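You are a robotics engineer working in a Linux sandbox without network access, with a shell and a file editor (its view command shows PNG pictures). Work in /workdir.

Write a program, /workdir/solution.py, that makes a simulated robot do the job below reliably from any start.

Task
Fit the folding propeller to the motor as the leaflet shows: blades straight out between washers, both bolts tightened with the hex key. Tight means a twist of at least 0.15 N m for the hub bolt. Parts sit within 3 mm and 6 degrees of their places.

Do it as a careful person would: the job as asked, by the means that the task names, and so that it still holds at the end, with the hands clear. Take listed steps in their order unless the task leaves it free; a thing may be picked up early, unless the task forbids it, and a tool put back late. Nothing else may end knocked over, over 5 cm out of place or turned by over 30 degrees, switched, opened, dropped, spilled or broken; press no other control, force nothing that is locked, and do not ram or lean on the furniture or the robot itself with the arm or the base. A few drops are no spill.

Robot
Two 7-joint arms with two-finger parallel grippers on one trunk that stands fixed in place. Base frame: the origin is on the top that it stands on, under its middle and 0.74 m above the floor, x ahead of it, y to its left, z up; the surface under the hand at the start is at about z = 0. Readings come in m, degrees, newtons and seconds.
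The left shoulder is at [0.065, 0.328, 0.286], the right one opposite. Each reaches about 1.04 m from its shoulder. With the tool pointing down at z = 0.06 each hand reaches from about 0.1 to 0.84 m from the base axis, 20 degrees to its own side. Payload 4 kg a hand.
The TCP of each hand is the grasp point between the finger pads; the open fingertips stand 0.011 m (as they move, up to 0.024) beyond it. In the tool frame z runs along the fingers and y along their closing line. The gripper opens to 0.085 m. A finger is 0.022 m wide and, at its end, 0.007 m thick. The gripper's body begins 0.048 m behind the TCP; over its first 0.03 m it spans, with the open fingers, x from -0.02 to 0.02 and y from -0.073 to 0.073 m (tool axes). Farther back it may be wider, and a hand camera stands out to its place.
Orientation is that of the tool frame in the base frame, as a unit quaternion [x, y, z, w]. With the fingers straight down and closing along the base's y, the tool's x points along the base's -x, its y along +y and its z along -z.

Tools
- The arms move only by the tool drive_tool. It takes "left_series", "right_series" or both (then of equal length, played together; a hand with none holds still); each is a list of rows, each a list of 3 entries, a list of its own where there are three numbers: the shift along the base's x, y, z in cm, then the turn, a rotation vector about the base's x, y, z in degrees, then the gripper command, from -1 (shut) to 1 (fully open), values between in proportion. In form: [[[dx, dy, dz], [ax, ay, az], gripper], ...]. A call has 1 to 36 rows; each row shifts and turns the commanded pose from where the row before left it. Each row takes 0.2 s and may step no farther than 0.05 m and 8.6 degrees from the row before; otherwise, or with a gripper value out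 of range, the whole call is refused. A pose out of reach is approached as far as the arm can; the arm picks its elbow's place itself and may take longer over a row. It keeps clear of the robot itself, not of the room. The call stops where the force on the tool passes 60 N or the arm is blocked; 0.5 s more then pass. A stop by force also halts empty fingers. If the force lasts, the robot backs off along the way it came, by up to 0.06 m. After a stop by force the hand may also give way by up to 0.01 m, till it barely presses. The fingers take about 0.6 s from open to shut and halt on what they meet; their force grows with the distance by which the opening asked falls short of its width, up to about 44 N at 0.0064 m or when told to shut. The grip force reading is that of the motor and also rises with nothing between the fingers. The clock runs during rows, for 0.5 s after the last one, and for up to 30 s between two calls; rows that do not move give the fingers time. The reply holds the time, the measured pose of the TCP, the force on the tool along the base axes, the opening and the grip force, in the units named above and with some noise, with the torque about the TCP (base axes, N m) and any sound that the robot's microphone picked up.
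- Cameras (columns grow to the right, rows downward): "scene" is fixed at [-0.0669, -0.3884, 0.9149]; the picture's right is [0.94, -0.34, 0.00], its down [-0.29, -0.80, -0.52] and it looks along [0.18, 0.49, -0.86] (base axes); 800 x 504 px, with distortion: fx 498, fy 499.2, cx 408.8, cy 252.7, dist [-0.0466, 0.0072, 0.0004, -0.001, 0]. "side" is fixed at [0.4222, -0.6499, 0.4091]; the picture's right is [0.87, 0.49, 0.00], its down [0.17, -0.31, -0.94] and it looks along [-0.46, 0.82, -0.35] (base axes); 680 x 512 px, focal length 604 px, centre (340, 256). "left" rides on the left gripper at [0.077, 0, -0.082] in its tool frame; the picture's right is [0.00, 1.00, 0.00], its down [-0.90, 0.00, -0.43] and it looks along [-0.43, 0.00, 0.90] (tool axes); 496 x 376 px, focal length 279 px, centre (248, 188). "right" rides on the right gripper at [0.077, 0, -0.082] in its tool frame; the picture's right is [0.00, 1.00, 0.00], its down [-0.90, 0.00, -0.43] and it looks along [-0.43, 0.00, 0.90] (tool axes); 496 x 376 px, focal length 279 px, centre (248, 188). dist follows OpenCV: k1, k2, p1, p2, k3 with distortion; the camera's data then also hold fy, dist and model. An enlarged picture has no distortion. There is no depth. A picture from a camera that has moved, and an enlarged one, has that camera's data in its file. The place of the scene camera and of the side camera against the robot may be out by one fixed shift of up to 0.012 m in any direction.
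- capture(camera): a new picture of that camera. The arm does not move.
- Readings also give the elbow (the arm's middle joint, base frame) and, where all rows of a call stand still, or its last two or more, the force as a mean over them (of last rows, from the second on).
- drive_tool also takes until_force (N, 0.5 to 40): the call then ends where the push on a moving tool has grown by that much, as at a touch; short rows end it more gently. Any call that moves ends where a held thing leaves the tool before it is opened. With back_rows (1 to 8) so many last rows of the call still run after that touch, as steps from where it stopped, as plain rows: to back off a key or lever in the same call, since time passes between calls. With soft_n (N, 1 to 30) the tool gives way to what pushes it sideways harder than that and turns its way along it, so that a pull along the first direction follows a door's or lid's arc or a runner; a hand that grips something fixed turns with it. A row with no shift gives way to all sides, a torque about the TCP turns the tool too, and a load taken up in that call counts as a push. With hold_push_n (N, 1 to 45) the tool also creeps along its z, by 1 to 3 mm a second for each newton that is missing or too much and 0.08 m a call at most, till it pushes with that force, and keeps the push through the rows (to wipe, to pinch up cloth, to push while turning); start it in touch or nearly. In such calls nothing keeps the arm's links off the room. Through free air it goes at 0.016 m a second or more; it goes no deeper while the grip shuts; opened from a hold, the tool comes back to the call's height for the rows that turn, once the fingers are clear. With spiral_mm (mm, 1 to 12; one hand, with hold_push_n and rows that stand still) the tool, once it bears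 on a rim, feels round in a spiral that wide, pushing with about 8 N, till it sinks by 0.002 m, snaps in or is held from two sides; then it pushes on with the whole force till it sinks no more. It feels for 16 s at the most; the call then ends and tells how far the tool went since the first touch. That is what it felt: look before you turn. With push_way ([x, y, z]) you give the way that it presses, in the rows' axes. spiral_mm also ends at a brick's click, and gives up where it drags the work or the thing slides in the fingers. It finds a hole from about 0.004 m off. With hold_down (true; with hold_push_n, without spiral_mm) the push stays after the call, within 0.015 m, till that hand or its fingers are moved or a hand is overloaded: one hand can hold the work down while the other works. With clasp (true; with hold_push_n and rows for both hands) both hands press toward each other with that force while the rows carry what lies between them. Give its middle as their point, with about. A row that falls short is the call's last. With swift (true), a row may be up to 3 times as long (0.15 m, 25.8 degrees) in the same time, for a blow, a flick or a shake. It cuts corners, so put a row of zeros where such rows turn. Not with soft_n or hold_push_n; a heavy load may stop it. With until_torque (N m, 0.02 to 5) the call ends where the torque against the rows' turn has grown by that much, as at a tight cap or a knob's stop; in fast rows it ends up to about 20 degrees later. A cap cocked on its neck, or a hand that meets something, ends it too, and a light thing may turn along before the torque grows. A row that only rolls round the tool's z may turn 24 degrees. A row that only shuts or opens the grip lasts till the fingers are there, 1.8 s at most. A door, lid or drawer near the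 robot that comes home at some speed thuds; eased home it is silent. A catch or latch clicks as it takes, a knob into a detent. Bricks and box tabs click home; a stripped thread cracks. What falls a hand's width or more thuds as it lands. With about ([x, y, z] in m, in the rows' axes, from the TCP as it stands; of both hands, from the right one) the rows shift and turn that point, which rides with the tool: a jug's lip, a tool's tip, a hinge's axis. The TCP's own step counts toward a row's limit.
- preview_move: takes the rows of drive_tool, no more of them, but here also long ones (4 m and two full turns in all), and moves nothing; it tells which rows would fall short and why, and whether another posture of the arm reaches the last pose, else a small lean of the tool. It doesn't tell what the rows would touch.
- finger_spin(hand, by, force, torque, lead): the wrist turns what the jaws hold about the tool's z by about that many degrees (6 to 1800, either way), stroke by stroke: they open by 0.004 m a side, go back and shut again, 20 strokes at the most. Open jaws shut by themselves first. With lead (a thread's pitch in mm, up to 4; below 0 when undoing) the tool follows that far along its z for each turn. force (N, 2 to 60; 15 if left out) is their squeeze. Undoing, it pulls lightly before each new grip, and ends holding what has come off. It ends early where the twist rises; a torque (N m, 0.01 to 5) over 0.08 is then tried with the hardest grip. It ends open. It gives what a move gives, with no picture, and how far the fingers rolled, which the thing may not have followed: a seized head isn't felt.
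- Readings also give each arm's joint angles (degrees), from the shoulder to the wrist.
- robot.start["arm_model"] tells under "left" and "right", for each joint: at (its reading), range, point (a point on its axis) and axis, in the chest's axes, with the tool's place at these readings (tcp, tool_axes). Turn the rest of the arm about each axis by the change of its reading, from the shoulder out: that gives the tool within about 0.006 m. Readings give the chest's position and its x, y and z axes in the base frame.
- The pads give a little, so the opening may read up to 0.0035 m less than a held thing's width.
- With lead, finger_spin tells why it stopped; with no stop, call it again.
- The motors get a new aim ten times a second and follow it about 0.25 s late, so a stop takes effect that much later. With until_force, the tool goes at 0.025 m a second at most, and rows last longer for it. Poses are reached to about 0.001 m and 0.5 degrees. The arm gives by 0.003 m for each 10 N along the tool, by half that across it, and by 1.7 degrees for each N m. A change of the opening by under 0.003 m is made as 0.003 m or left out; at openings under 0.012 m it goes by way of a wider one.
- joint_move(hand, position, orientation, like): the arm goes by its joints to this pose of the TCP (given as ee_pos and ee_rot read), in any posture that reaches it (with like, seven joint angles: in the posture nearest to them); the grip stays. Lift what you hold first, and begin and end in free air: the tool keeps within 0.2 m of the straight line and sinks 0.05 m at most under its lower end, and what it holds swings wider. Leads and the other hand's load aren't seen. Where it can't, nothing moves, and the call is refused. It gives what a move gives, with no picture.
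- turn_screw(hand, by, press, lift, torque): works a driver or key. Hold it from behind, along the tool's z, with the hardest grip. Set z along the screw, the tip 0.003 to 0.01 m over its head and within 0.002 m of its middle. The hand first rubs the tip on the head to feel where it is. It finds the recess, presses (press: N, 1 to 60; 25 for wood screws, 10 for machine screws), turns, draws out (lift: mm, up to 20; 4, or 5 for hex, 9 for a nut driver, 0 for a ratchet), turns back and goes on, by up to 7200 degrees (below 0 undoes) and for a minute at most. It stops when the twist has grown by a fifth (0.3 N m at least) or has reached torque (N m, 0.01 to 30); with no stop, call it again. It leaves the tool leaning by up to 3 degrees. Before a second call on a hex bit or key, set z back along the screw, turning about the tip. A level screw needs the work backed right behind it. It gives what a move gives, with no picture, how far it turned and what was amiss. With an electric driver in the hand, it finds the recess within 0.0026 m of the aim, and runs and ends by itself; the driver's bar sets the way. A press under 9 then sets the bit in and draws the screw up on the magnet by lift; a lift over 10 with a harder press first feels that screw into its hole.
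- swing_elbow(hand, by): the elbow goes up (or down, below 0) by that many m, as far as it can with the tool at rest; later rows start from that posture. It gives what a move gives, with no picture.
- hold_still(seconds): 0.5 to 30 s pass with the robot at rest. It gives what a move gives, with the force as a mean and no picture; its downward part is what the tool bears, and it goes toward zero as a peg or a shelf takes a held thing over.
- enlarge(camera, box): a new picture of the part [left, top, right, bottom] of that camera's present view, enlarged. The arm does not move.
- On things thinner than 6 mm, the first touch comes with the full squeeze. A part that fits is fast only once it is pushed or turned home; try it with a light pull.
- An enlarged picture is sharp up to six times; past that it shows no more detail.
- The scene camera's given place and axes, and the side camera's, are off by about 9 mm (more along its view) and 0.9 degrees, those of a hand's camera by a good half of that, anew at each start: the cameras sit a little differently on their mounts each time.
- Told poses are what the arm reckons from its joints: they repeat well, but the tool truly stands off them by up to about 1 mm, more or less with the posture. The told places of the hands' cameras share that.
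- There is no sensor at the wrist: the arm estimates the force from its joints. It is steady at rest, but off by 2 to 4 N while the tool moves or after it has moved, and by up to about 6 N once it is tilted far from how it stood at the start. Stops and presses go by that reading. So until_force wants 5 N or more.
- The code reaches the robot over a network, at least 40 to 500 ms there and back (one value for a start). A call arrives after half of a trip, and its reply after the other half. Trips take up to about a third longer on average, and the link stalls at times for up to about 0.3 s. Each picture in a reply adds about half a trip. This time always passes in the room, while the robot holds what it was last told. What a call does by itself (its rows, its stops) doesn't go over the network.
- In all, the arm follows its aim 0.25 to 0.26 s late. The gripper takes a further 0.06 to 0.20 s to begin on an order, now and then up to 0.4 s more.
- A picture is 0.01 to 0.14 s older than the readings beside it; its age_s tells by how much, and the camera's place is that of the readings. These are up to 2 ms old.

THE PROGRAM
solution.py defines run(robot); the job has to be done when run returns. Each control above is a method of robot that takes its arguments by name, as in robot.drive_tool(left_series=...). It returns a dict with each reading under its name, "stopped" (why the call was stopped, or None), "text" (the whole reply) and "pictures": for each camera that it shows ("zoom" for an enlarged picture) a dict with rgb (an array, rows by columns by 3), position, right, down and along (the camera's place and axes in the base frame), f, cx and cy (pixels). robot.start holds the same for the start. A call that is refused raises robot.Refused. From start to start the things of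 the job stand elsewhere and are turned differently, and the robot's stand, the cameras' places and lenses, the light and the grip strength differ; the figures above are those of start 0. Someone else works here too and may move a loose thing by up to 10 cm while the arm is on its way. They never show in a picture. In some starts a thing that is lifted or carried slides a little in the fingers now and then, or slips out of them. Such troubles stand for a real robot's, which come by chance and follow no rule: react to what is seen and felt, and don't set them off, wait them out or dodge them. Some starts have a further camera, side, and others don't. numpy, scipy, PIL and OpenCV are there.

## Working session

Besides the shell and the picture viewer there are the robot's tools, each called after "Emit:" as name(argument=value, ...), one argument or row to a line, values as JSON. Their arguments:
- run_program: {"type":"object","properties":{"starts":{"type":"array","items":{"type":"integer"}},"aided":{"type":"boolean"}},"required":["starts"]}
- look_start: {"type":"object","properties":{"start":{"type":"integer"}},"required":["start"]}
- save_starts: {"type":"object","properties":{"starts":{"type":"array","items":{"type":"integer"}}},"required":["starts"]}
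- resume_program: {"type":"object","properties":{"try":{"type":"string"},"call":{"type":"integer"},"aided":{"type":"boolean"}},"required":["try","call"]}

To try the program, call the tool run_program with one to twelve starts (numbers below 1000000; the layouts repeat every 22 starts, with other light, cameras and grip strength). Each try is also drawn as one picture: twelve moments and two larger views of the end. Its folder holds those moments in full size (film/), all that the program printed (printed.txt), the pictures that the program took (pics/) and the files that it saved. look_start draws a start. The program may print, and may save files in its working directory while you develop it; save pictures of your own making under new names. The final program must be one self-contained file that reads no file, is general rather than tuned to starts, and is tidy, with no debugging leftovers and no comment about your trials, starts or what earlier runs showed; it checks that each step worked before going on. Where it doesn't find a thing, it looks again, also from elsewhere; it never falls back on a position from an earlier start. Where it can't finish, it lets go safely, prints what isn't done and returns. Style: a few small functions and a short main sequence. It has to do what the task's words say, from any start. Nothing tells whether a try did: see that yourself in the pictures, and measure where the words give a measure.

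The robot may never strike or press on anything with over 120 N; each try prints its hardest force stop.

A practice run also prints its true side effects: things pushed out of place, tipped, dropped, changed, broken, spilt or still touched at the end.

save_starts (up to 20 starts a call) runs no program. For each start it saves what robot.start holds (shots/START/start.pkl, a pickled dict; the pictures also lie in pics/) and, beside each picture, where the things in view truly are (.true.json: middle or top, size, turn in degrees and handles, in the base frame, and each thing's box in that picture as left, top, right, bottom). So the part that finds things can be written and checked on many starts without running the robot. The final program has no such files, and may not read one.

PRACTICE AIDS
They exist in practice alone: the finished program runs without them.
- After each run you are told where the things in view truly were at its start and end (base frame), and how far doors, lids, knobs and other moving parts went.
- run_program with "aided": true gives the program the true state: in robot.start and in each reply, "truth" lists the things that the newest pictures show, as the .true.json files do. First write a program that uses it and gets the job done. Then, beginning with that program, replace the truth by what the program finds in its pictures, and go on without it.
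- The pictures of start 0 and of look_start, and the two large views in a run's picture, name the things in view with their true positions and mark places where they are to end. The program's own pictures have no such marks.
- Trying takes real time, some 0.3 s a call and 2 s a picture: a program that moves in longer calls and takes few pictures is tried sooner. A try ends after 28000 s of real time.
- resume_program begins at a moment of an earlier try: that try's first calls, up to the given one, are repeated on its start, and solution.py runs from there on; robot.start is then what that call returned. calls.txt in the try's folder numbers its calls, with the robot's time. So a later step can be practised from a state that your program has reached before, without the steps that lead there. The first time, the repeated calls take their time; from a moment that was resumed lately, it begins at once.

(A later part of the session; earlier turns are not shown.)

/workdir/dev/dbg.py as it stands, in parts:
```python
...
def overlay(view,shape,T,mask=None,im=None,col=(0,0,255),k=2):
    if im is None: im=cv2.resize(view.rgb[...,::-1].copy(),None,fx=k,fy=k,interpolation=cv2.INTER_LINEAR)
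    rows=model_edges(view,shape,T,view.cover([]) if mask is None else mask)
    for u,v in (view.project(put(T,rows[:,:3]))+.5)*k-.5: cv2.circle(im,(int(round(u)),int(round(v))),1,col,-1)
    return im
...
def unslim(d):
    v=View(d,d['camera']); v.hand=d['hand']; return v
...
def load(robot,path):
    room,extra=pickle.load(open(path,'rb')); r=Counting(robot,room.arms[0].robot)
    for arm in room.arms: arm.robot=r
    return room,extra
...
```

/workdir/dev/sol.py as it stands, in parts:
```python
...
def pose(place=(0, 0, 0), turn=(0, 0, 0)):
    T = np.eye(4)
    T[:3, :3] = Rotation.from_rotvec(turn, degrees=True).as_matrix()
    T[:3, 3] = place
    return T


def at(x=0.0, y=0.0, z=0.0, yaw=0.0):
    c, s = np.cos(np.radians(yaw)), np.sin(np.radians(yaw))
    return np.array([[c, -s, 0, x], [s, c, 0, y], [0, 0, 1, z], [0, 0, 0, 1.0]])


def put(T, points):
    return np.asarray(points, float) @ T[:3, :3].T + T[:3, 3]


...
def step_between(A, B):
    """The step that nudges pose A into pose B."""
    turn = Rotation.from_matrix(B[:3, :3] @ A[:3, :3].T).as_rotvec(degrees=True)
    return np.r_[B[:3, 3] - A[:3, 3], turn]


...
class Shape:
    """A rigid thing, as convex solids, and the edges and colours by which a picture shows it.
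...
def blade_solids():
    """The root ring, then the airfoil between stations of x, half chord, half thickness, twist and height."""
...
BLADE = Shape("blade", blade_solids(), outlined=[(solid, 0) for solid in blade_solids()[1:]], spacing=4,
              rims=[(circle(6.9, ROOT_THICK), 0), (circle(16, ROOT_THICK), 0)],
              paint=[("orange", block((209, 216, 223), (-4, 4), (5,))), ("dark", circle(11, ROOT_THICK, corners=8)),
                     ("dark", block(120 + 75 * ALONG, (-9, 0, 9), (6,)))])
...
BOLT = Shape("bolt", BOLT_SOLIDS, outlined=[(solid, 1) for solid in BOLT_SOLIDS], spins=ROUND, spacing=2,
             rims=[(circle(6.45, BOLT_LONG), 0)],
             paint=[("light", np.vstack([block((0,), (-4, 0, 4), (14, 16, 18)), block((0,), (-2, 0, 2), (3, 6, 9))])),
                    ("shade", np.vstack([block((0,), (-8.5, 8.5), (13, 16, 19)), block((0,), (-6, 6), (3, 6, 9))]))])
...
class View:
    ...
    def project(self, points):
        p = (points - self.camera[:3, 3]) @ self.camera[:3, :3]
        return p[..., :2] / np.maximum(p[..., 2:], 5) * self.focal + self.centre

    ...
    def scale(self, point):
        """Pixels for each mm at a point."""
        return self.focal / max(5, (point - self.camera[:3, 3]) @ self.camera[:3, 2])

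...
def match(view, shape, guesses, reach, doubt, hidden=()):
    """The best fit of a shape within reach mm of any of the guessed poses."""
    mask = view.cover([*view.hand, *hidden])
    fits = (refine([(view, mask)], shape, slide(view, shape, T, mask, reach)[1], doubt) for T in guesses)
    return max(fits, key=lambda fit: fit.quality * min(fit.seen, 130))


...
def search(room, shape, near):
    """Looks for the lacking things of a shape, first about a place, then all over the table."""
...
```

View /workdir/runs/056_start8/film.png

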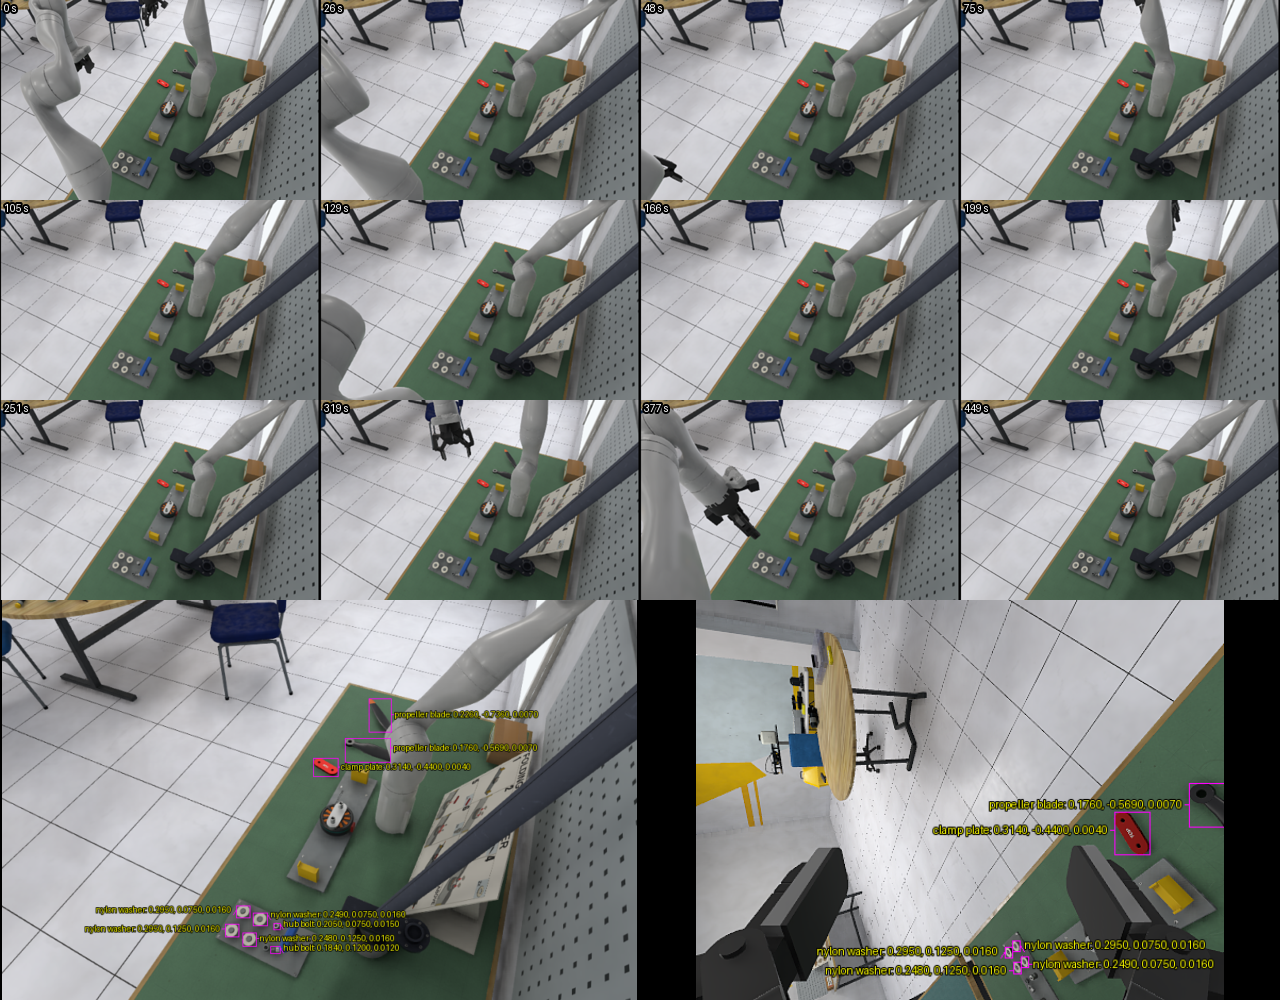

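```bash
cd /workdir/runs/056_start8; python3 -c "
import cv2,glob,numpy as np
fs=sorted(glob.glob('pics/*_right.png'))[2:]
print(fs)
ims=[cv2.imread(f) for f in fs][:9]
while len(ims)%3: ims.append(ims[0]*0)
cv2.imwrite('/tmp/a.png',np.vstack([np.hstack(ims[i:i+3]) for i in range(0,len(ims),3)]))"; cd /workdir/dev; sed -n '/^class View/,$p' src/c_pictures.py
```

```text
['pics/040_right.png', 'pics/047_right.png', 'pics/083_right.png', 'pics/090_right.png', 'pics/095_right.png', 'pics/102_right.png', 'pics/104_right.png', 'pics/106_right.png', 'pics/109_right.png', 'pics/111_right.png', 'pics/132_right.png', 'pics/138_right.png', 'pics/169_right.png', 'pics/174_right.png', 'pics/180_right.png']
class View:
    """One picture with the pose of its camera (x right, y down, z along the view)."""

    def __init__(self, picture, camera):
        self.rgb, self.camera = np.asarray(picture["rgb"]), camera
        self.focal, self.centre = picture["f"], np.array([picture["cx"], picture["cy"]]) - 0.5
        self.size = np.array(self.rgb.shape[1::-1])
        self.smooth = cv2.GaussianBlur(np.sqrt(self.rgb.astype(np.float32) * 255), (0, 0), 0.9)
        self.hand = []      # solids of the robot that stand in the way

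    @cached_property
    def colours(self):
        """For each colour, the pixels that show it."""
        hue, strength, value = cv2.split(cv2.cvtColor(cv2.blur(self.rgb, (2, 2)) / np.float32(255), cv2.COLOR_RGB2HSV))
        found = {name: ((hue - low) % 360 < high - low) & (strength > least) for name, (low, high, least) in HUES.items()}
        dark = value < 0.75 * np.median(value[found["green"]] if found["green"].any() else value)
        found.update(dark=dark & (strength < 0.25) & ~found["green"], grey=~dark & (strength < 0.17))
        return {name: pixels.astype(np.float32) for name, pixels in found.items()}

    def project(self, points):
        p = (points - self.camera[:3, 3]) @ self.camera[:3, :3]
        return p[..., :2] / np.maximum(p[..., 2:], 5) * self.focal + self.centre

    def ground(self, pixel, z):
        """The point at height z that a pixel shows."""
        ray = self.camera[:3, :3] @ np.r_[(pixel - self.centre) / self.focal, 1]
        return self.camera[:3, 3] + ray * (z - self.camera[2, 3]) / ray[2]

    def scale(self, point):
        """Pixels for each mm at a point."""
        return self.focal / max(5, (point - self.camera[:3, 3]) @ self.camera[:3, 2])

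    def sample(self, image, pixels):
        pixels = pixels.astype(np.float32)
        return cv2.remap(image, pixels[..., 0], pixels[..., 1], cv2.INTER_LINEAR, borderMode=cv2.BORDER_REPLICATE)

    def brightness(self, points):
        return self.sample(self.smooth, self.project(points)[None])[0].mean(1)

    def cover(self, solids, rim=3):
        """For each pixel, the top height of the solids that it shows, with a rim round them."""
        return cv2.dilate(heights(solids, self.project, self.size), np.ones((2 * rim + 1,) * 2, np.uint8))

    def shows(self, points, mask):
        """Which points are in the picture and not under something in the mask."""
        pixels = self.project(points)
        inside = ((pixels > 3) & (pixels < self.size - 4)).all(-1)
        column, row = np.moveaxis(np.where(inside[..., None], pixels, 0).astype(int), -1, 0)
        return inside & (mask[row, column] <= np.maximum(points[..., 2], 0))


def along_loop(view, T, loop, polarity):
    """Rows of point, outward direction in the picture and polarity, every few pixels round a loop."""
    pixels = view.project(put(T, loop)).clip(-3000, 3000)
    sides = np.roll(pixels, -1, 0) - pixels
    lengths = norm(sides, axis=1) + 1e-9
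    ends = np.cumsum(lengths)
    marks = np.arange(0.5, ends[-1], np.clip(ends[-1] / 60, 2, 5))
    i = np.searchsorted(ends, marks)
    share = 1 - (ends[i] - marks) / lengths[i]
    points = loop[i] + share[:, None] * (np.roll(loop, -1, 0)[i] - loop[i])
    way = np.sign(np.sum(pixels[:, 0] * sides[:, 1] - pixels[:, 1] * sides[:, 0]))
    return np.c_[points, way * sides[i, ::-1] * (1, -1) / lengths[i, None], np.full(len(i), polarity)]


def model_edges(view, shape, T, mask):
    """The edges of a shape at pose T that the view should show."""
    facing = not shape.solids or T[:3, 2] @ (view.camera[:3, 3] - T[:3, 3]) > 0.25 * distance(view.camera, T)
    rows = [along_loop(view, T, loop, polarity) for loop, polarity in shape.rims if facing]
    hulls = [view.project(put(T, solid)).astype(np.float32) for solid, _ in shape.outlined]
    whole = view.cover(shape.placed(T), 0) if hulls else None
    for (solid, polarity), pixels in zip(shape.outlined, hulls):
        edge = along_loop(view, T, solid[cv2.convexHull(pixels, returnPoints=False)[:, 0]], polarity)
        if len(edge):
            beyond = view.project(put(T, edge[:, :3])) + 3 * edge[:, 3:5]
            rows.append(edge[view.sample(whole, beyond[None])[0] == 0])
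    rows = np.vstack(rows + [np.zeros((0, 6))])
    return rows[view.shows(put(T, rows[:, :3]), mask)]


def contrast(change, polarity):
    """Edge strength from the colour change outward, counting only the right sense."""
    return norm(change, axis=-1) * (polarity * change.sum(-1) <= 0)


def nearest_edges(view, pixels, rows, span):
    """For each model point, the offset to the likeliest edge within span pixels, and its strength."""
    steps = np.arange(-span - 1.5, span + 1.6, 0.5)
    profile = view.sample(view.smooth, pixels[:, None] + steps[:, None] * rows[:, None, 3:5])
    power = contrast(profile[:, 4:] - profile[:, :-4], rows[:, 5:]) / 2
    left, middle, right, steps = power[:, :-2], power[:, 1:-1], power[:, 2:], steps[3:-3]
    peak = (middle >= left) & (middle > right)
    best = np.argmax(peak * np.sqrt(middle) * np.exp(-0.5 * (steps / span) ** 2), 1)
    a, b, c, is_peak = (v[np.arange(len(best)), best] for v in (left, middle, right, peak))
    return steps[best] + 0.25 * (a - c) / np.minimum(a - 2 * b + c, -1e-6), b * is_peak


def slide(view, shape, T, mask, reach):
    """Slides a shape over the picture by up to reach mm. Gives its best score and pose."""
    rows = model_edges(view, shape, T, mask)
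    if len(rows) < 12:
        return 0.0, T
    rows = rows[::len(rows) // 90 + 1]
    middle = put(T, rows[:, :3]).mean(0)
    span = reach * view.scale(middle)
    stride = max(1.0, span / 16)
    steps = np.arange(-int(span / stride), int(span / stride) + 1) * stride
    shifts = np.array(list(product(steps, steps)))
    pixels, across = view.project(put(T, rows[:, :3])) + shifts[:, None], rows[:, 3:5] * max(1.2, 0.75 * stride)
    change = view.sample(view.smooth, pixels + across) - view.sample(view.smooth, pixels - across)
    power = contrast(change, rows[:, 5])
    scores = (power / (power + 25)).mean(1) * (1 - 0.15 * (norm(shifts, axis=1) / max(span, 1)) ** 2)
    best = np.argmax(scores)
    ray = middle - view.camera[:3, 3]
    sideways = view.camera[:3, :2] @ shifts[best] / view.scale(middle)
    if ray[2] < -0.5 * norm(ray):
        sideways -= ray * sideways[2] / ray[2]
    return scores[best], at(*sideways) @ T


def refine(sights, shape, T, doubt):
    """Pulls a pose onto the edges in one or more views, each with its mask. doubt: its uncertainty, as a step."""
    def offsets(s):
        return np.hstack([(view.project(put(nudged(T, s), rows[:, :3])) * rows[:, 3:5]).sum(1) for view, rows in edges])

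    step, stiffness = np.zeros(6), np.diag(1 / np.square(doubt))
    for span in (6, 3, 2, None):
        S = nudged(T, step)
        edges = [(view, rows) for view, mask in sights if len(rows := model_edges(view, shape, S, mask)) >= 12]
        if not edges:
            return Fit(T, 0.0, 0)
        found, power = np.hstack([nearest_edges(view, view.project(put(S, rows[:, :3])), rows, span or 3) for view, rows in edges])
        if span is None:
            near = abs(found) < np.clip(0.3 * edges[0][0].scale(T[:3, 3]), 1.3, 2.5)
            return Fit(S, np.mean(near & (power > 2.5)), len(found))
        wanted = offsets(step) + found
        for _ in range(5):
            error = offsets(step) - wanted
            slope = np.stack([(offsets(step + d) - wanted - error) / 0.01 for d in 0.01 * np.eye(6)], 1)
            weight = power / (power + 6) / (1 + (error / (0.25 * span)) ** 2) * min(1, 60 / len(found)) * 2
            step = step - np.linalg.solve(slope.T * weight @ slope + stiffness,
                                          slope.T * weight @ error + stiffness @ step)


def match(view, shape, guesses, reach, doubt, hidden=()):
    """The best fit of a shape within reach mm of any of the guessed poses."""
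    mask = view.cover([*view.hand, *hidden])
    fits = (refine([(view, mask)], shape, slide(view, shape, T, mask, reach)[1], doubt) for T in guesses)
    return max(fits, key=lambda fit: fit.quality * min(fit.seen, 130))


def agreement(views, shape, poses):
    """For each of many poses, how well the colours in the views agree with the shape's paint."""
    shares, masks = [], [view.cover(view.hand, 5) for view in views]
    for colour, marks in shape.paint:
        points = marks @ poses[:, :3, :3].transpose(0, 2, 1) + poses[:, None, :3, 3]
        seen = np.array([view.shows(points, mask) for view, mask in zip(views, masks)])
        right = np.array([view.sample(view.colours[colour], view.project(points)) for view in views])
        shares.append((seen * right).sum((0, 2)) / np.maximum(seen.sum((0, 2)), 0.5 * len(marks)))
    return np.mean(shares, 0)


def best_painted(views, shape, poses, spread):
    """The pose near any of the given ones, within a step of about the spread, that agrees best with the colours."""
    for scale in (1, 0.5, 0.25, 0.1):
        best = np.array(poses)[np.argsort(agreement(views, shape, np.array(poses)))[-20:]]
        poses = [nudged(T, DICE.normal(0, scale, 6) * spread) for T in best for _ in range(20)] + list(best)
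    scores = agreement(views, shape, np.array(poses))
    return scores.max(), poses[np.argmax(scores)]
```

View /tmp/a.png

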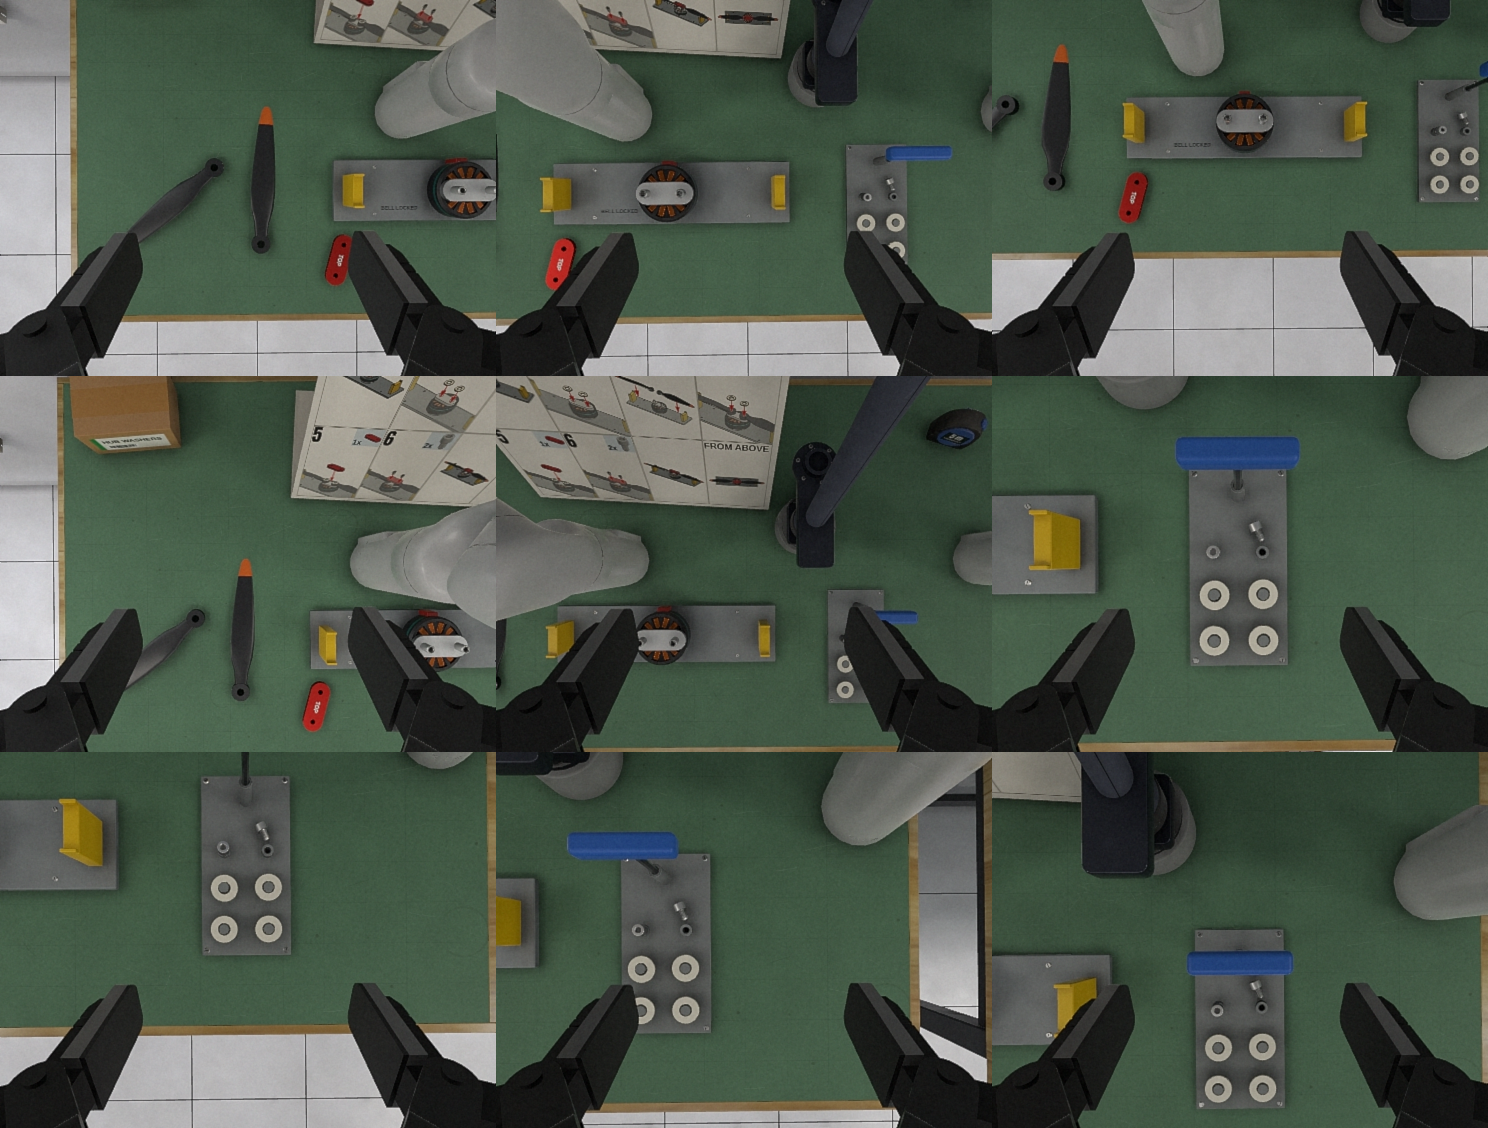

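```bash
cd /workdir; grep -n -i 'blade' runs/056_start1/trace.txt | cut -c1-150 | head -24; cat dev/ov.py
```

```text
3:[34] things [('motor', 143, 250, 21), ('tray', 168, 599, 6), ('hex k', 94, 599, 100), ('blade', 198, -21, 6), ('blade', 187, -154, 6), ('clamp', 259
17:[43] things [('motor', 143, 250, 21), ('tray', 169, 599, 6), ('hex k', 94, 599, 100), ('blade', 198, -21, 6), ('blade', 187, -154, 6), ('clamp', 25
39:[84] STEP 2 fit a blade 3 t 182 cpu 13
40:[84]  pick blade r m-2.4 t35 yaw-17 at [288. -47.  -0.] w 32 44
41:[94]    #24 look_again blade q0.88 n229 [ 1.6 -1.  -0.   0.   0.  -0.1] TRUE-seen [-0.8 -0.1  0.7] yaw -0.3 tilt 0.0
47:[100] !! in travel : a blade is lost
48:[100] search blade [213. 133. 127.]
49:[109]    #27 fallen blade 3 [313.  55.  -0.] slant 19.3
51:[109] STEP 3 fit a blade 3 t 235 cpu 21
52:[109]  pick blade r m-9.9 t35 yaw168 at [  95. -135.    0.] w 32 44
53:[114]    #28 look_again blade q0.83 n221 [ 1.1  0.  -0.   0.   0.  -0.1] TRUE-seen [ 0.1 -0.1  0.7] yaw -0.4 tilt 0.0
59:[128]    #30 check_hold blade q0.96 n206 [ 0.6  0.2 -0.  -1.  -0.9  0.3] TRUE-seen [0.1 0.9 1.2] yaw 0.0 tilt 1.0
61:[134]    #31 look_again blade q0.85 n163 [-0.   0.3  0.   0.  -0.  -0.2] TRUE-seen [-0.7 -0.1  0.2] yaw -0.4 tilt 1.0
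62:[134] STEP 4 fit a blade 4 t 300 cpu 30
63:[134]  drag blade left [242.  -6.   7.] [ 42. -42.   0.] tilt 35
65:[152] !! in fit_part : a blade is lost
66:[152] search blade [285. -49.   7.]
67:[160]    #32 fallen blade 2 [358.   9.   0.] slant 0.0
69:[160] STEP 5 fit a blade 4 t 378 cpu 49
70:[160]  pick blade r m-3.2 t25 yaw-142 at [358.   9.   0.] w 32 44
71:[172]    #33 look_again blade q0.66 n224 [ 1.1 -1.1  0.   0.   0.  -0.7] TRUE-seen [-0.   1.  -5.4] yaw 0.9 tilt 168.0
76:[182]    #35 check_hold blade q0.75 n169 [ 0.  -0.7  0.  -0.6  5.5  0.1] TRUE-seen [-1.   1.  -6.8] yaw -0.7 tilt 168.0
79:[188]    #37 check_hold blade q0.73 n169 [-0.3 -0.1  0.  -0.   2.4 -0.1] TRUE-seen [-0.2  1.2 -7.1] yaw 0.5 tilt 173.0
86:[209]    #38 look_again blade q0.66 n162 [ 0.   0.5  0.   0.  -0.  -1.2] TRUE-seen [-0.  -0.7 -5.8] yaw 0.5 tilt 175.0
import sys,glob,lib
run=glob.glob('/workdir/runs/'+sys.argv[1])[0]
fs=[glob.glob(run+'/dbg/%03d_*.jpg'%int(n))[0] for n in sys.argv[2:]]
lib.mont(fs,3 if len(fs)>4 else 2,size=(660,500))
```

```bash
cd /workdir/dev; python3 - <<'E'
import pickle,glob,cv2,numpy as np,sol,dbg
ims=[]
for n in (24,33,30,35):
    d=pickle.load(open(glob.glob('../runs/056_start1/dbg/%03d_*.pkl'%n)[0],'rb')); ims.append(cv2.resize(d['view']['rgb'][...,::-1],(660,500)))
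r=pickle.load(open('../runs/056_start1/dbg/032_fallen.pkl','rb')); 
a=np.vstack([np.hstack(ims[:2]),np.hstack(ims[2:])])
a=(255*(a/255.)**.6).astype(np.uint8)
cv2.imwrite('/tmp/a.png',a)
E
ls /workdir/pics /workdir/dev/*.png 2>/dev/null | head -30
```

```text
/workdir/pics:
```

View /tmp/a.png

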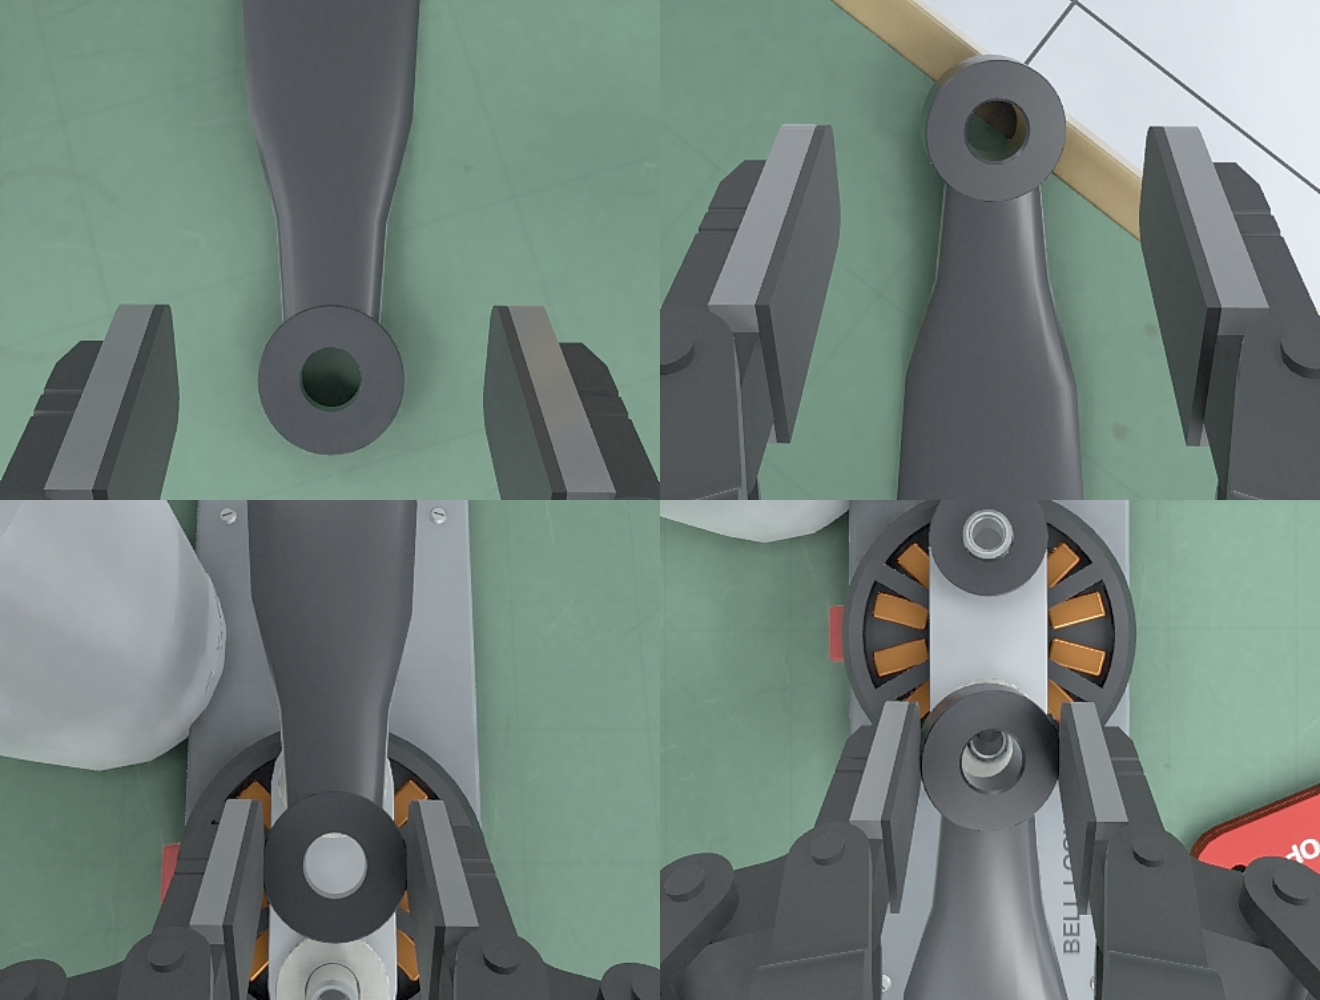

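```bash
cd /workdir/dev; cat src/a_geometry.py | sed -n 1,168p | grep -v '^$' | grep -A1 -E '^def |^[A-Z_]+ =|^class ' | grep -v '^--' | cut -c1-170; sed -n 1,14p src/c_pictures.py; cat > o3.py <<'E'
import pickle,glob,re,sol,dbg
from sol import *
OVER=pose((0,0,10),(180,0,0))
fl=[put(OVER,s) for s in blade_solids()]
F=Shape('f',fl,outlined=[(s,0) for s in fl[1:]],rims=BLADE.rims,spacing=4)
for run in sorted(glob.glob('../runs/05[0-9]*')):
    for l in open(run+'/trace.txt'):
        m=re.search(r'#(\d+) look_again blade.*tilt (\S+)',l)
        if not m: continue
        d=pickle.load(open(glob.glob(run+'/dbg/%03d_*.pkl'%int(m[1]))[0],'rb')); v=dbg.unslim(d['view']); T=d['fit'][0]
        if T[2,3]>3: continue
        out=[]
        for sh in (BLADE,F):
            f=match(v,sh,[T@pose((0,0,abs(r)/4),(r,0,0)) for r in (-12,0,12)],4,(3,3,2,8,2,2),d['hidden'])
            out.append('q%.2f %s'%(f.quality,step_between(at(),inv(T)@f.pose).round(1)))
        print(run[-10:],m[1],m[2],'q%.2f'%d['fit'][1],*out)
E
python3 o3.py
```

```text
DICE = np.random.default_rng(1)
class Trouble(Exception):
    """A step did not work."""
class Lost(Trouble):
    """A thing is not where it was taken to be."""
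def pose(place=(0, 0, 0), turn=(0, 0, 0)):
    T = np.eye(4)
def at(x=0.0, y=0.0, z=0.0, yaw=0.0):
    c, s = np.cos(np.radians(yaw)), np.sin(np.radians(yaw))
def put(T, points):
    return np.asarray(points, float) @ T[:3, :3].T + T[:3, 3]
def nudged(T, step):
    """T shifted by step[:3] and turned about its own origin by step[3:], in the base axes."""
def step_between(A, B):
    """The step that nudges pose A into pose B."""
def distance(A, B):
    return norm(A[:3, 3] - B[:3, 3])
def heading(vector):
    return np.degrees(np.arctan2(vector[1], vector[0]))
def slant(T):
    """How far the pose's z axis is from straight up."""
def pointing_down(tilt):
    """The tool turned fingers down, the camera on the -x side and raised by the tilt."""
def rotations(axis, angles):
    """Rotation matrices about one axis, for many angles."""
def circle(radius, z, x=0.0, y=0.0, corners=32):
    a = np.linspace(0, 2 * np.pi, corners, endpoint=False)
def oval(z):
    """The outline that the hub's bar and the clamp plate share."""
def prism(rim, bottom):
    return np.vstack([rim, rim * (1, 1, 0) + (0, 0, bottom)])
def rod(radius, bottom, top, x=0.0, y=0.0):
    return prism(circle(radius, top, x, y), bottom)
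def block(xs, ys, zs):
    return np.array(list(product(xs, ys, zs)), float)
def rounded(solid, radius):
    """A solid grown by a radius on all sides."""
def skin(solid, spacing):
    """Points all over the surface of a convex solid."""
def bounds(solids, rounding=0.0):
    """Rows of middle, half size and corner radius of the box round each solid."""
def box_distance(points, boxes):
    """For each point, how far it is from the nearest of the boxes."""
def heights(solids, project, size):
    """A map of the top heights of the solids, where project gives the pixels of their points."""
def rested(points, solids):
    """The motion that lifts a thing with these points from the bare table onto the solids that stand there."""
def beads(a, b, radius):
    """A row of balls (x, y, z, radius) from a to b."""
# ---------------------------------------------------------------- pictures

Fit = namedtuple("Fit", "pose quality seen")    # quality: share of the edges in view that were found
HUES = {"red": (-14, 10, 0.55), "orange": (11, 33, 0.5), "yellow": (37, 60, 0.5), "green": (100, 160, 0.17),
        "blue": (205, 235, 0.45)}       # from, to, least saturation


class View:
    """One picture with the pose of its camera (x right, y down, z along the view)."""

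    def __init__(self, picture, camera):
        self.rgb, self.camera = np.asarray(picture["rgb"]), camera
        self.focal, self.centre = picture["f"], np.array([picture["cx"], picture["cy"]]) - 0.5
        self.size = np.array(self.rgb.shape[1::-1])
052_start0 38 0.0 q0.76 q0.80 [-0.2 -0.3  0.4 -1.7  1.   0.1] q0.80 [-0.  -0.4 -0.1 -2.6  0.2  0.3]
052_start0 39 0.0 q0.80 q0.85 [-0.2 -0.3 -0.1 -2.   1.1  0.2] q0.81 [-0.  -0.4  0.2 -2.4  0.1  0.2]
056_start1 24 0.0 q0.88 q0.87 [-0.4 -0.6  0.1 -3.8  2.5  0.4] q0.85 [-0.3 -0.7  0.3 -4.9  1.9  0.6]
056_start1 28 0.0 q0.83 q0.88 [-0.4  0.2  0.2  1.6  2.7 -0.4] q0.88 [-0.4 -0.   0.1 -0.   2.4 -0.2]
056_start1 33 168.0 q0.66 q0.84 [ -0.9  -1.8   1.9 -12.5   3.3   0.5] q0.83 [ -0.9  -1.6   2.5 -12.9   2.5   0.7]
056_start2 24 0.0 q0.67 q0.73 [-0.   1.6  1.3 10.9  0.2  0.7] q0.76 [ 0.   1.4  1.1 10.1 -0.1  0.4]
056_start2 28 0.0 q0.72 q0.74 [-0.1 -0.  -1.1  0.2 -0.8  0. ] q0.76 [-0.1 -0.3 -0.9 -2.  -0.2  0.2]
056_start3 22 0.0 q0.92 q0.93 [ 0.2 -0.1 -0.5  0.1 -0.3  0.1] q0.88 [ 0.6 -0.5 -1.3 -1.1 -0.8 -0. ]
056_start3 26 0.0 q0.79 q0.84 [-0.8  1.1  1.1  6.1  3.5 -1.2] q0.85 [ 0.  -0.2 -1.1 -1.3  1.2 -0. ]
056_start7 29 0.0 q0.79 q0.85 [-0.7  0.7  0.7  4.8  3.9 -0.9] q0.83 [-0.1  0.5 -0.4  3.3  0.6 -0.7]
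056_start7 33 0.0 q0.91 q0.90 [-0.1 -0.3 -0.4 -2.   0.8  0.2] q0.91 [ 0.1 -0.5 -0.3 -2.8 -0.1  0.3]
056_start9 19 0.0 q0.85 q0.91 [-0.2  0.7 -0.2  4.5  1.  -0.8] q0.90 [-0.3  0.3 -1.   1.8  0.5 -0.6]
056_start9 23 0.0 q0.91 q0.93 [ 0.1 -0.2 -0.8 -1.6  0.6  0.1] q0.93 [ 0.2 -0.3 -0.8 -2.4 -0.3  0.2]
```

```bash
cd /workdir; awk '/STEP 10 /,/STEP 13 /' runs/056_start7/trace.txt | cut -c1-170; echo; awk '/STEP 11 /,/STEP 14 /' runs/056_start3/trace.txt | cut -c1-170;  awk '/STEP 20 /,/STEP 21 /' runs/056_start3/trace.txt | cut -c1-170
```

```text
[260] STEP 10 fit a bolt 9 t 525 cpu 28
[260]  pick bolt r m-1.5 t25 yaw37 at [148. 132.  11.] w 13 23.0
[271]    #57 stray bolt 0.97 f1212 [147. 132.  11.] slant 90 head -144 TRUE-seen [-0.2 -0.   0.6] yaw 3.4 tilt 90.0
[274]    feel False short -0.3 F [-1. -0.  1.] 
[276]    gap 12.3
[276]  set r m-1.2 t25 yaw106 at [270.  14.   6.]
[277] STOPPED joint_move stopped (right hand): the held thing left the tool; the commanded pose is now the measured one
[277] !! in travel : a bolt is lost
[277] search bolt [141. 124.  69.]
[281]    #58 small_things bolt q1.00 n56 [-0.  -0.3 -0.   0.  -0.   0. ] TRUE-seen [-8.3 94.1 -8.9] yaw 83.9 tilt 74.0
[281]    #59 small_things bolt q0.87 n61 [-0.1  1.7 -0.   0.  -0.  -1.2] TRUE-seen [ -8.2 142.1  -8.9] yaw 85.1 tilt 74.0
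[281]    #60 stray bolt 0.78 f377 [143. 218.  20.] slant 176 head 139 TRUE-seen [ 4.1  0.3 -3.6] yaw -88.6 tilt 74.0
[281]    #61 stray bolt 0.52 f377 [175. -50.  15.] slant 90 head -13 TRUE-seen [ -39.5 -170.9   63.5] yaw 74.7 tilt 0.0
[281]    #62 stray bolt 0.51 f377 [100. -69.  15.] slant 90 head 87 TRUE-seen [  44.3 -163.5   63.5] yaw 80.7 tilt 0.0
[282]    #63 stray bolt 0.67 f1378 [160. 219.   7.] slant 90 head -178 TRUE-seen [-2.6  0.3 -0.5] yaw -5.9 tilt 74.0
[282] found [148. 219.   6.] slant 90 TRUE-seen [-2.6  0.3 -0.5] yaw -5.9 tilt 74.0
[282] STEP 11 fit a bolt 9 t 566 cpu 35
[282]  pick bolt r m-3.3 t25 yaw-88 at [160. 219.   7.] w 20.0 30.0
[287]    #64 stray bolt 0.82 f1382 [157. 220.   7.] slant 90 head -169 TRUE-seen [ 0.2  1.2 -0.6] yaw 82.7 tilt 74.0
[290]    feel False short -0.2 F [-2.  0.  2.] 
[293] !! in pick : a bolt is lost
[293] search bolt [145. 217.   7.]
[297]    #65 small_things bolt q0.52 n84 [-0.4  1.   0.   0.   0.   0.3] TRUE-seen [-2.9 96.8 -8.9] yaw -88.4 tilt 74.0
[297]    #66 small_things bolt q0.62 n48 [-0.4  1.8 -0.  -0.  -0.  -0.2] TRUE-seen [ -3.  145.9  -8.9] yaw -87.9 tilt 74.0
[297]    #67 stray bolt 0.83 f478 [147. 221.  20.] slant 180 head -180 TRUE-seen [ 4.9  1.7 -3.9] yaw -85.9 tilt 74.0
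[297]    #68 stray bolt 0.50 f478 [ 70. 132.  11.] slant 90 head 79 TRUE-seen [79.8 81.6 -5.4] yaw 11.9 tilt 74.0
[298]    #69 stray bolt 0.65 f1368 [161. 226.   7.] slant 90 head -163 TRUE-seen [ 0.3  0.4 -0.5] yaw 52.8 tilt 74.0
[298] found [150. 222.   6.] slant 90 TRUE-seen [ 0.3  0.4 -0.5] yaw 52.8 tilt 74.0
[298] STEP 12 fit a bolt 9 t 600 cpu 42
[298]  pick bolt r m-6.1 t-35 yaw17 at [161. 226.   7.] w 13 23
[302]    #70 stray bolt 0.36 f1055 [163. 227.   6.] slant 90 head -161 TRUE-seen [-1.5 -0.6 -0.5] yaw 69.4 tilt 74.0
[302] !! in pick : a bolt is lost
[302] search bolt [150. 222.   6.]
[307]    #71 small_things bolt q0.51 n84 [ 0.1  1.3  0.   0.  -0.   0.3] TRUE-seen [-3.5 96.5 -8.9] yaw -88.4 tilt 74.0
[307]    #72 small_things bolt q0.61 n33 [-0.   2.3 -0.  -0.   0.  -0.2] TRUE-seen [ -3.3 145.5  -8.9] yaw -87.8 tilt 74.0
[307]    #73 stray bolt 0.74 f480 [164. 227.   6.] slant 90 head -162 TRUE-seen [-2.4 -0.5 -0.5] yaw 75.1 tilt 74.0
[307]    #74 stray bolt 0.52 f480 [ 71. 153.  11.] slant 90 head -78 TRUE-seen [79.1 79.5 -5.4] yaw -30.2 tilt 74.0
[307]    #75 stray bolt 0.52 f480 [241. 129.  38.] slant 174 head -51 TRUE-seen [-89.9  94.5 -21.7] yaw -88.3 tilt 74.0
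[308]    #76 stray bolt 0.72 f1382 [149. 221.  20.] slant 179 head 98 TRUE-seen [ 3.3  1.4 -4.2] yaw -89.6 tilt 74.0
[308] found [149. 222.   8.] slant 179 TRUE-seen [ 3.3  1.4 -4.2] yaw -89.6 tilt 74.0
[308] STEP 13 fit a bolt 9 t 620 cpu 47

[298] STEP 11 fit a bolt 9 t 604 cpu 47
[298]  pick bolt r m-14.8 t-45 yaw-15 at [ 173. -628.   11.] w 13 23
[304]    #60 stray bolt 0.27 f988 [ 169. -629.   11.] slant 90 head 180 TRUE-seen [  1.  -10.7  -0.4] yaw 68.3 tilt 89.0
[304] !! in pick : a bolt is lost
[304] search bolt [ 161. -625.   11.]
[313]    #61 small_things bolt q1.00 n71 [ 0.3 -0.1 -0.   0.   0.   1.2] TRUE-seen [ 14.9 -15.1  -3.8] yaw 73.8 tilt 89.0
[313]    #62 small_things bolt q0.85 n75 [ 0.3 -2.2 -0.   0.   0.   1.4] TRUE-seen [ 14.9 -63.   -3.8] yaw 73.6 tilt 89.0
[313]    #63 stray bolt 0.90 f472 [ 169. -643.   11.] slant 90 head 164 TRUE-seen [ 0.8 -0.1 -0.4] yaw 82.2 tilt 89.0
[314]    #64 stray bolt 0.75 f1355 [ 169. -642.   11.] slant 90 head 165 TRUE-seen [ 0.7 -0.3 -0.4] yaw 87.9 tilt 89.0
[314] found [ 157. -639.   11.] slant 90 TRUE-seen [ 0.7 -0.3 -0.4] yaw 87.9 tilt 89.0
[314] STEP 12 fit a bolt 9 t 635 cpu 55
[314]  pick bolt r m-4.8 t-20 yaw75 at [ 169. -642.   11.] w 20.0 30.0
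[319]    #65 stray bolt 0.90 f1245 [ 169. -642.   11.] slant 90 head 165 TRUE-seen [ 0.7 -0.4 -0.4] yaw -85.5 tilt 89.0
[322]    feel False short -0.1 F [-1. -0.  1.] 
[324]    gap 19.9
[324]  set r m-3.5 t-5 yaw-95 at [ 296. -719.    6.]
[325] STOPPED joint_move stopped (right hand): the held thing left the tool; the commanded pose is now the measured one
[325] !! in travel : a bolt is lost
[325] search bolt [ 178. -703.   73.]
[330]    #66 small_things bolt q0.52 n64 [ 0.3 -1.9 -0.   0.   0.  -0.8] TRUE-seen [ -19.1 -146.3   -8.8] yaw 63.8 tilt 74.0
[330]    #67 small_things bolt q0.48 n65 [ 0.1 -2.3  0.   0.  -0.  -0.1] TRUE-seen [ -18.9 -195.9   -8.8] yaw 63.1 tilt 74.0
[330]    #68 stray bolt 0.95 f372 [ 135. -779.    6.] slant 90 head 144 TRUE-seen [-0.5  0.6 -0.5] yaw -68.7 tilt 74.0
[330]    #69 stray bolt 0.55 f372 [ 229. -654.   11.] slant 90 head 101 TRUE-seen [-101.4 -129.3   -5.4] yaw -48.4 tilt 74.0
[331]    #70 stray bolt 0.67 f1378 [ 133. -779.    7.] slant 90 head 143 TRUE-seen [ 1.2 -0.5 -0.5] yaw -78.1 tilt 74.0
[331] found [ 123. -771.    6.] slant 90 TRUE-seen [ 1.2 -0.5 -0.5] yaw -78.1 tilt 74.0
[331] STEP 13 fit a bolt 9 t 681 cpu 67
[331]  pick bolt r m-6.9 t-35 yaw-37 at [ 133. -779.    7.] w 13 23
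[336]    #71 stray bolt 0.58 f1037 [ 134. -780.    6.] slant 90 head 141 TRUE-seen [-0.4  0.6 -0.5] yaw 88.4 tilt 74.0
[339]    feel False short -0.4 F [ 4.  1. -1.] 
[341]    gap 12.8
[341]  set r m-6.1 t55 yaw-135 at [ 145. -625.    6.]
[350] STOPPED joint_move stopped (right hand): the held thing left the tool; the commanded pose is now the measured one
[350] !! in travel : a bolt is lost
[350] search bolt [ 203. -714.   90.]
[356]    #72 small_things bolt q0.59 n61 [ 0.5 -2.3  0.  -0.  -0.   0.2] TRUE-seen [  51.7 -160.9   -8.8] yaw -16.2 tilt 75.0
[356]    #73 small_things bolt q0.49 n61 [ 0.8 -3.5  0.   0.   0.  -0.2] TRUE-seen [  51.5 -209.7   -8.8] yaw -15.8 tilt 75.0
[356]    #74 stray bolt 0.96 f344 [ 198. -784.   20.] slant 178 head -149 TRUE-seen [-0.6 -3.6 -3.5] yaw -11.1 tilt 75.0
[356]    #75 stray bolt 0.63 f344 [ 230. -576.   11.] slant 90 head 103 TRUE-seen [ -31.2 -221.3   -5.4] yaw -25.8 tilt 75.0
[356]    #76 stray bolt 0.52 f344 [ 230. -633.   11.] slant 90 head -101 TRUE-seen [ -31.2 -145.    -5.4] yaw -88.5 tilt 75.0
[357]    #77 stray bolt 0.68 f1378 [ 197. -784.   21.] slant 178 head -12 TRUE-seen [-0.3 -4.3 -4.5] yaw -12.4 tilt 75.0
[357] found [ 197. -784.    9.] slant 178 TRUE-seen [-0.3 -4.3 -4.5] yaw -12.4 tilt 75.0
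[357] STEP 14 fit a bolt 9 t 739 cpu 72
[427] STEP 20 fit a bolt 9 t 930 cpu 117
[427]  pick bolt r m-25.3 t45 yaw77 at [ 208. -805.    6.] w 13 19
[431]    #89 stray bolt 0.75 f1164 [ 208. -805.    7.] slant 90 head 78 TRUE-seen [ 0.6 -0.6 -0.5] yaw 87.6 tilt 89.0
[434]    feel False short 0.0 F [ 3.  0. -1.] 
[436]    gap 12.8
[436]  set r m-19.6 t-45 yaw30 at [ 145. -625.    6.]
[445]    #90 line_up bores q0.52 n60 [ 0.9  0.5  0.3 -0.   0.  -0. ] 
[446]    #91 check_hold bolt q0.38 n56 [-2.   2.4  2.3  0.1  0.  -0. ] TRUE-seen [ 3.  -2.1 -2. ] yaw 17.1 tilt 1.0
[448]    feel False short -0.4 F [ 2.  0. -0.] z 4.9
[452]    #92 look_again bolt q0.61 n146 [-0.4  0.3  0.5  0.  -0.  -0. ] TRUE-seen [ 0.6  0.5 -0.3] yaw 17.0 tilt 0.0
[452] !! in set_down : a bolt is lost
[452] search bolt [ 145. -625.   17.]
[457]    #93 small_things bolt q1.00 n69 [-0.4  0.3  0.   0.   0.  -0.5] TRUE-seen [0.6 0.5 0.1] yaw 47.5 tilt 0.0
[457] found [ 144. -625.   17.] slant 0 TRUE-seen [0.6 0.5 0.1] yaw 47.5 tilt 0.0
[457] STEP 21 fit a bolt 9 t 982 cpu 122
```

```bash
cd /workdir/dev; python3 - <<'E'
import pickle,glob,cv2,numpy as np,sol,dbg
from sol import *
ims=[]
for run,ns in (('056_start7',(63,64,70,76)),('056_start3',(64,70,71,77))):
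  for n in ns:
    d=pickle.load(open(glob.glob('../runs/%s/dbg/%03d_*.pkl'%(run,n))[0],'rb')); v=dbg.unslim(d['view']); T=d['fit'][1]
    im=dbg.overlay(v,BOLT,T,k=3); c=(v.project(put(T,(0,0,10)))*3).astype(int); r=int(22*v.scale(T[:3,3])*3)
    im=cv2.getRectSubPix(im,(2*r,2*r),(float(c[0]),float(c[1]))); ims.append(cv2.resize(im,(340,340),interpolation=cv2.INTER_AREA))
cv2.imwrite('/tmp/a.png',np.vstack([np.hstack(ims[:4]),np.hstack(ims[4:])]))
E
sed -n '/^def heights/,/^def beads/p' src/a_geometry.py
```

```text
def heights(solids, project, size):
    """A map of the top heights of the solids, where project gives the pixels of their points."""
    image = np.zeros(size[::-1], np.float32)
    for solid in sorted(solids, key=lambda s: s[:, 2].max()):
        outline = cv2.convexHull(project(solid).clip(-9999, 9999).astype(np.int32))
        cv2.fillConvexPoly(image, outline, max(solid[:, 2].max(), 0.1))
    return image


def rested(points, solids):
    """The motion that lifts a thing with these points from the bare table onto the solids that stand there."""
    foot = points.mean(0) * (1, 1, 0)
    relief = cv2.erode(heights(solids, lambda p: (p - foot)[:, :2] + 200, (400, 400)), None)
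    x, y, _ = (points - foot).T
    under = relief[(y + 200).astype(int).clip(0, 399), (x + 200).astype(int).clip(0, 399)]
    if np.ptp(under) == 0:
        return at(z=under[0])
    facets = ConvexHull(np.vstack([np.c_[x, y, under], (0, 0, -9)])).equations
    *normal, offset = max(facets[facets[:, 2] > 0.1], key=lambda facet: facet[3] / facet[2])
    return pose(foot - (0, 0, offset / normal[2]), np.degrees(np.cross((0, 0, 1), normal))) @ at(*-foot)


def beads(a, b, radius):
```

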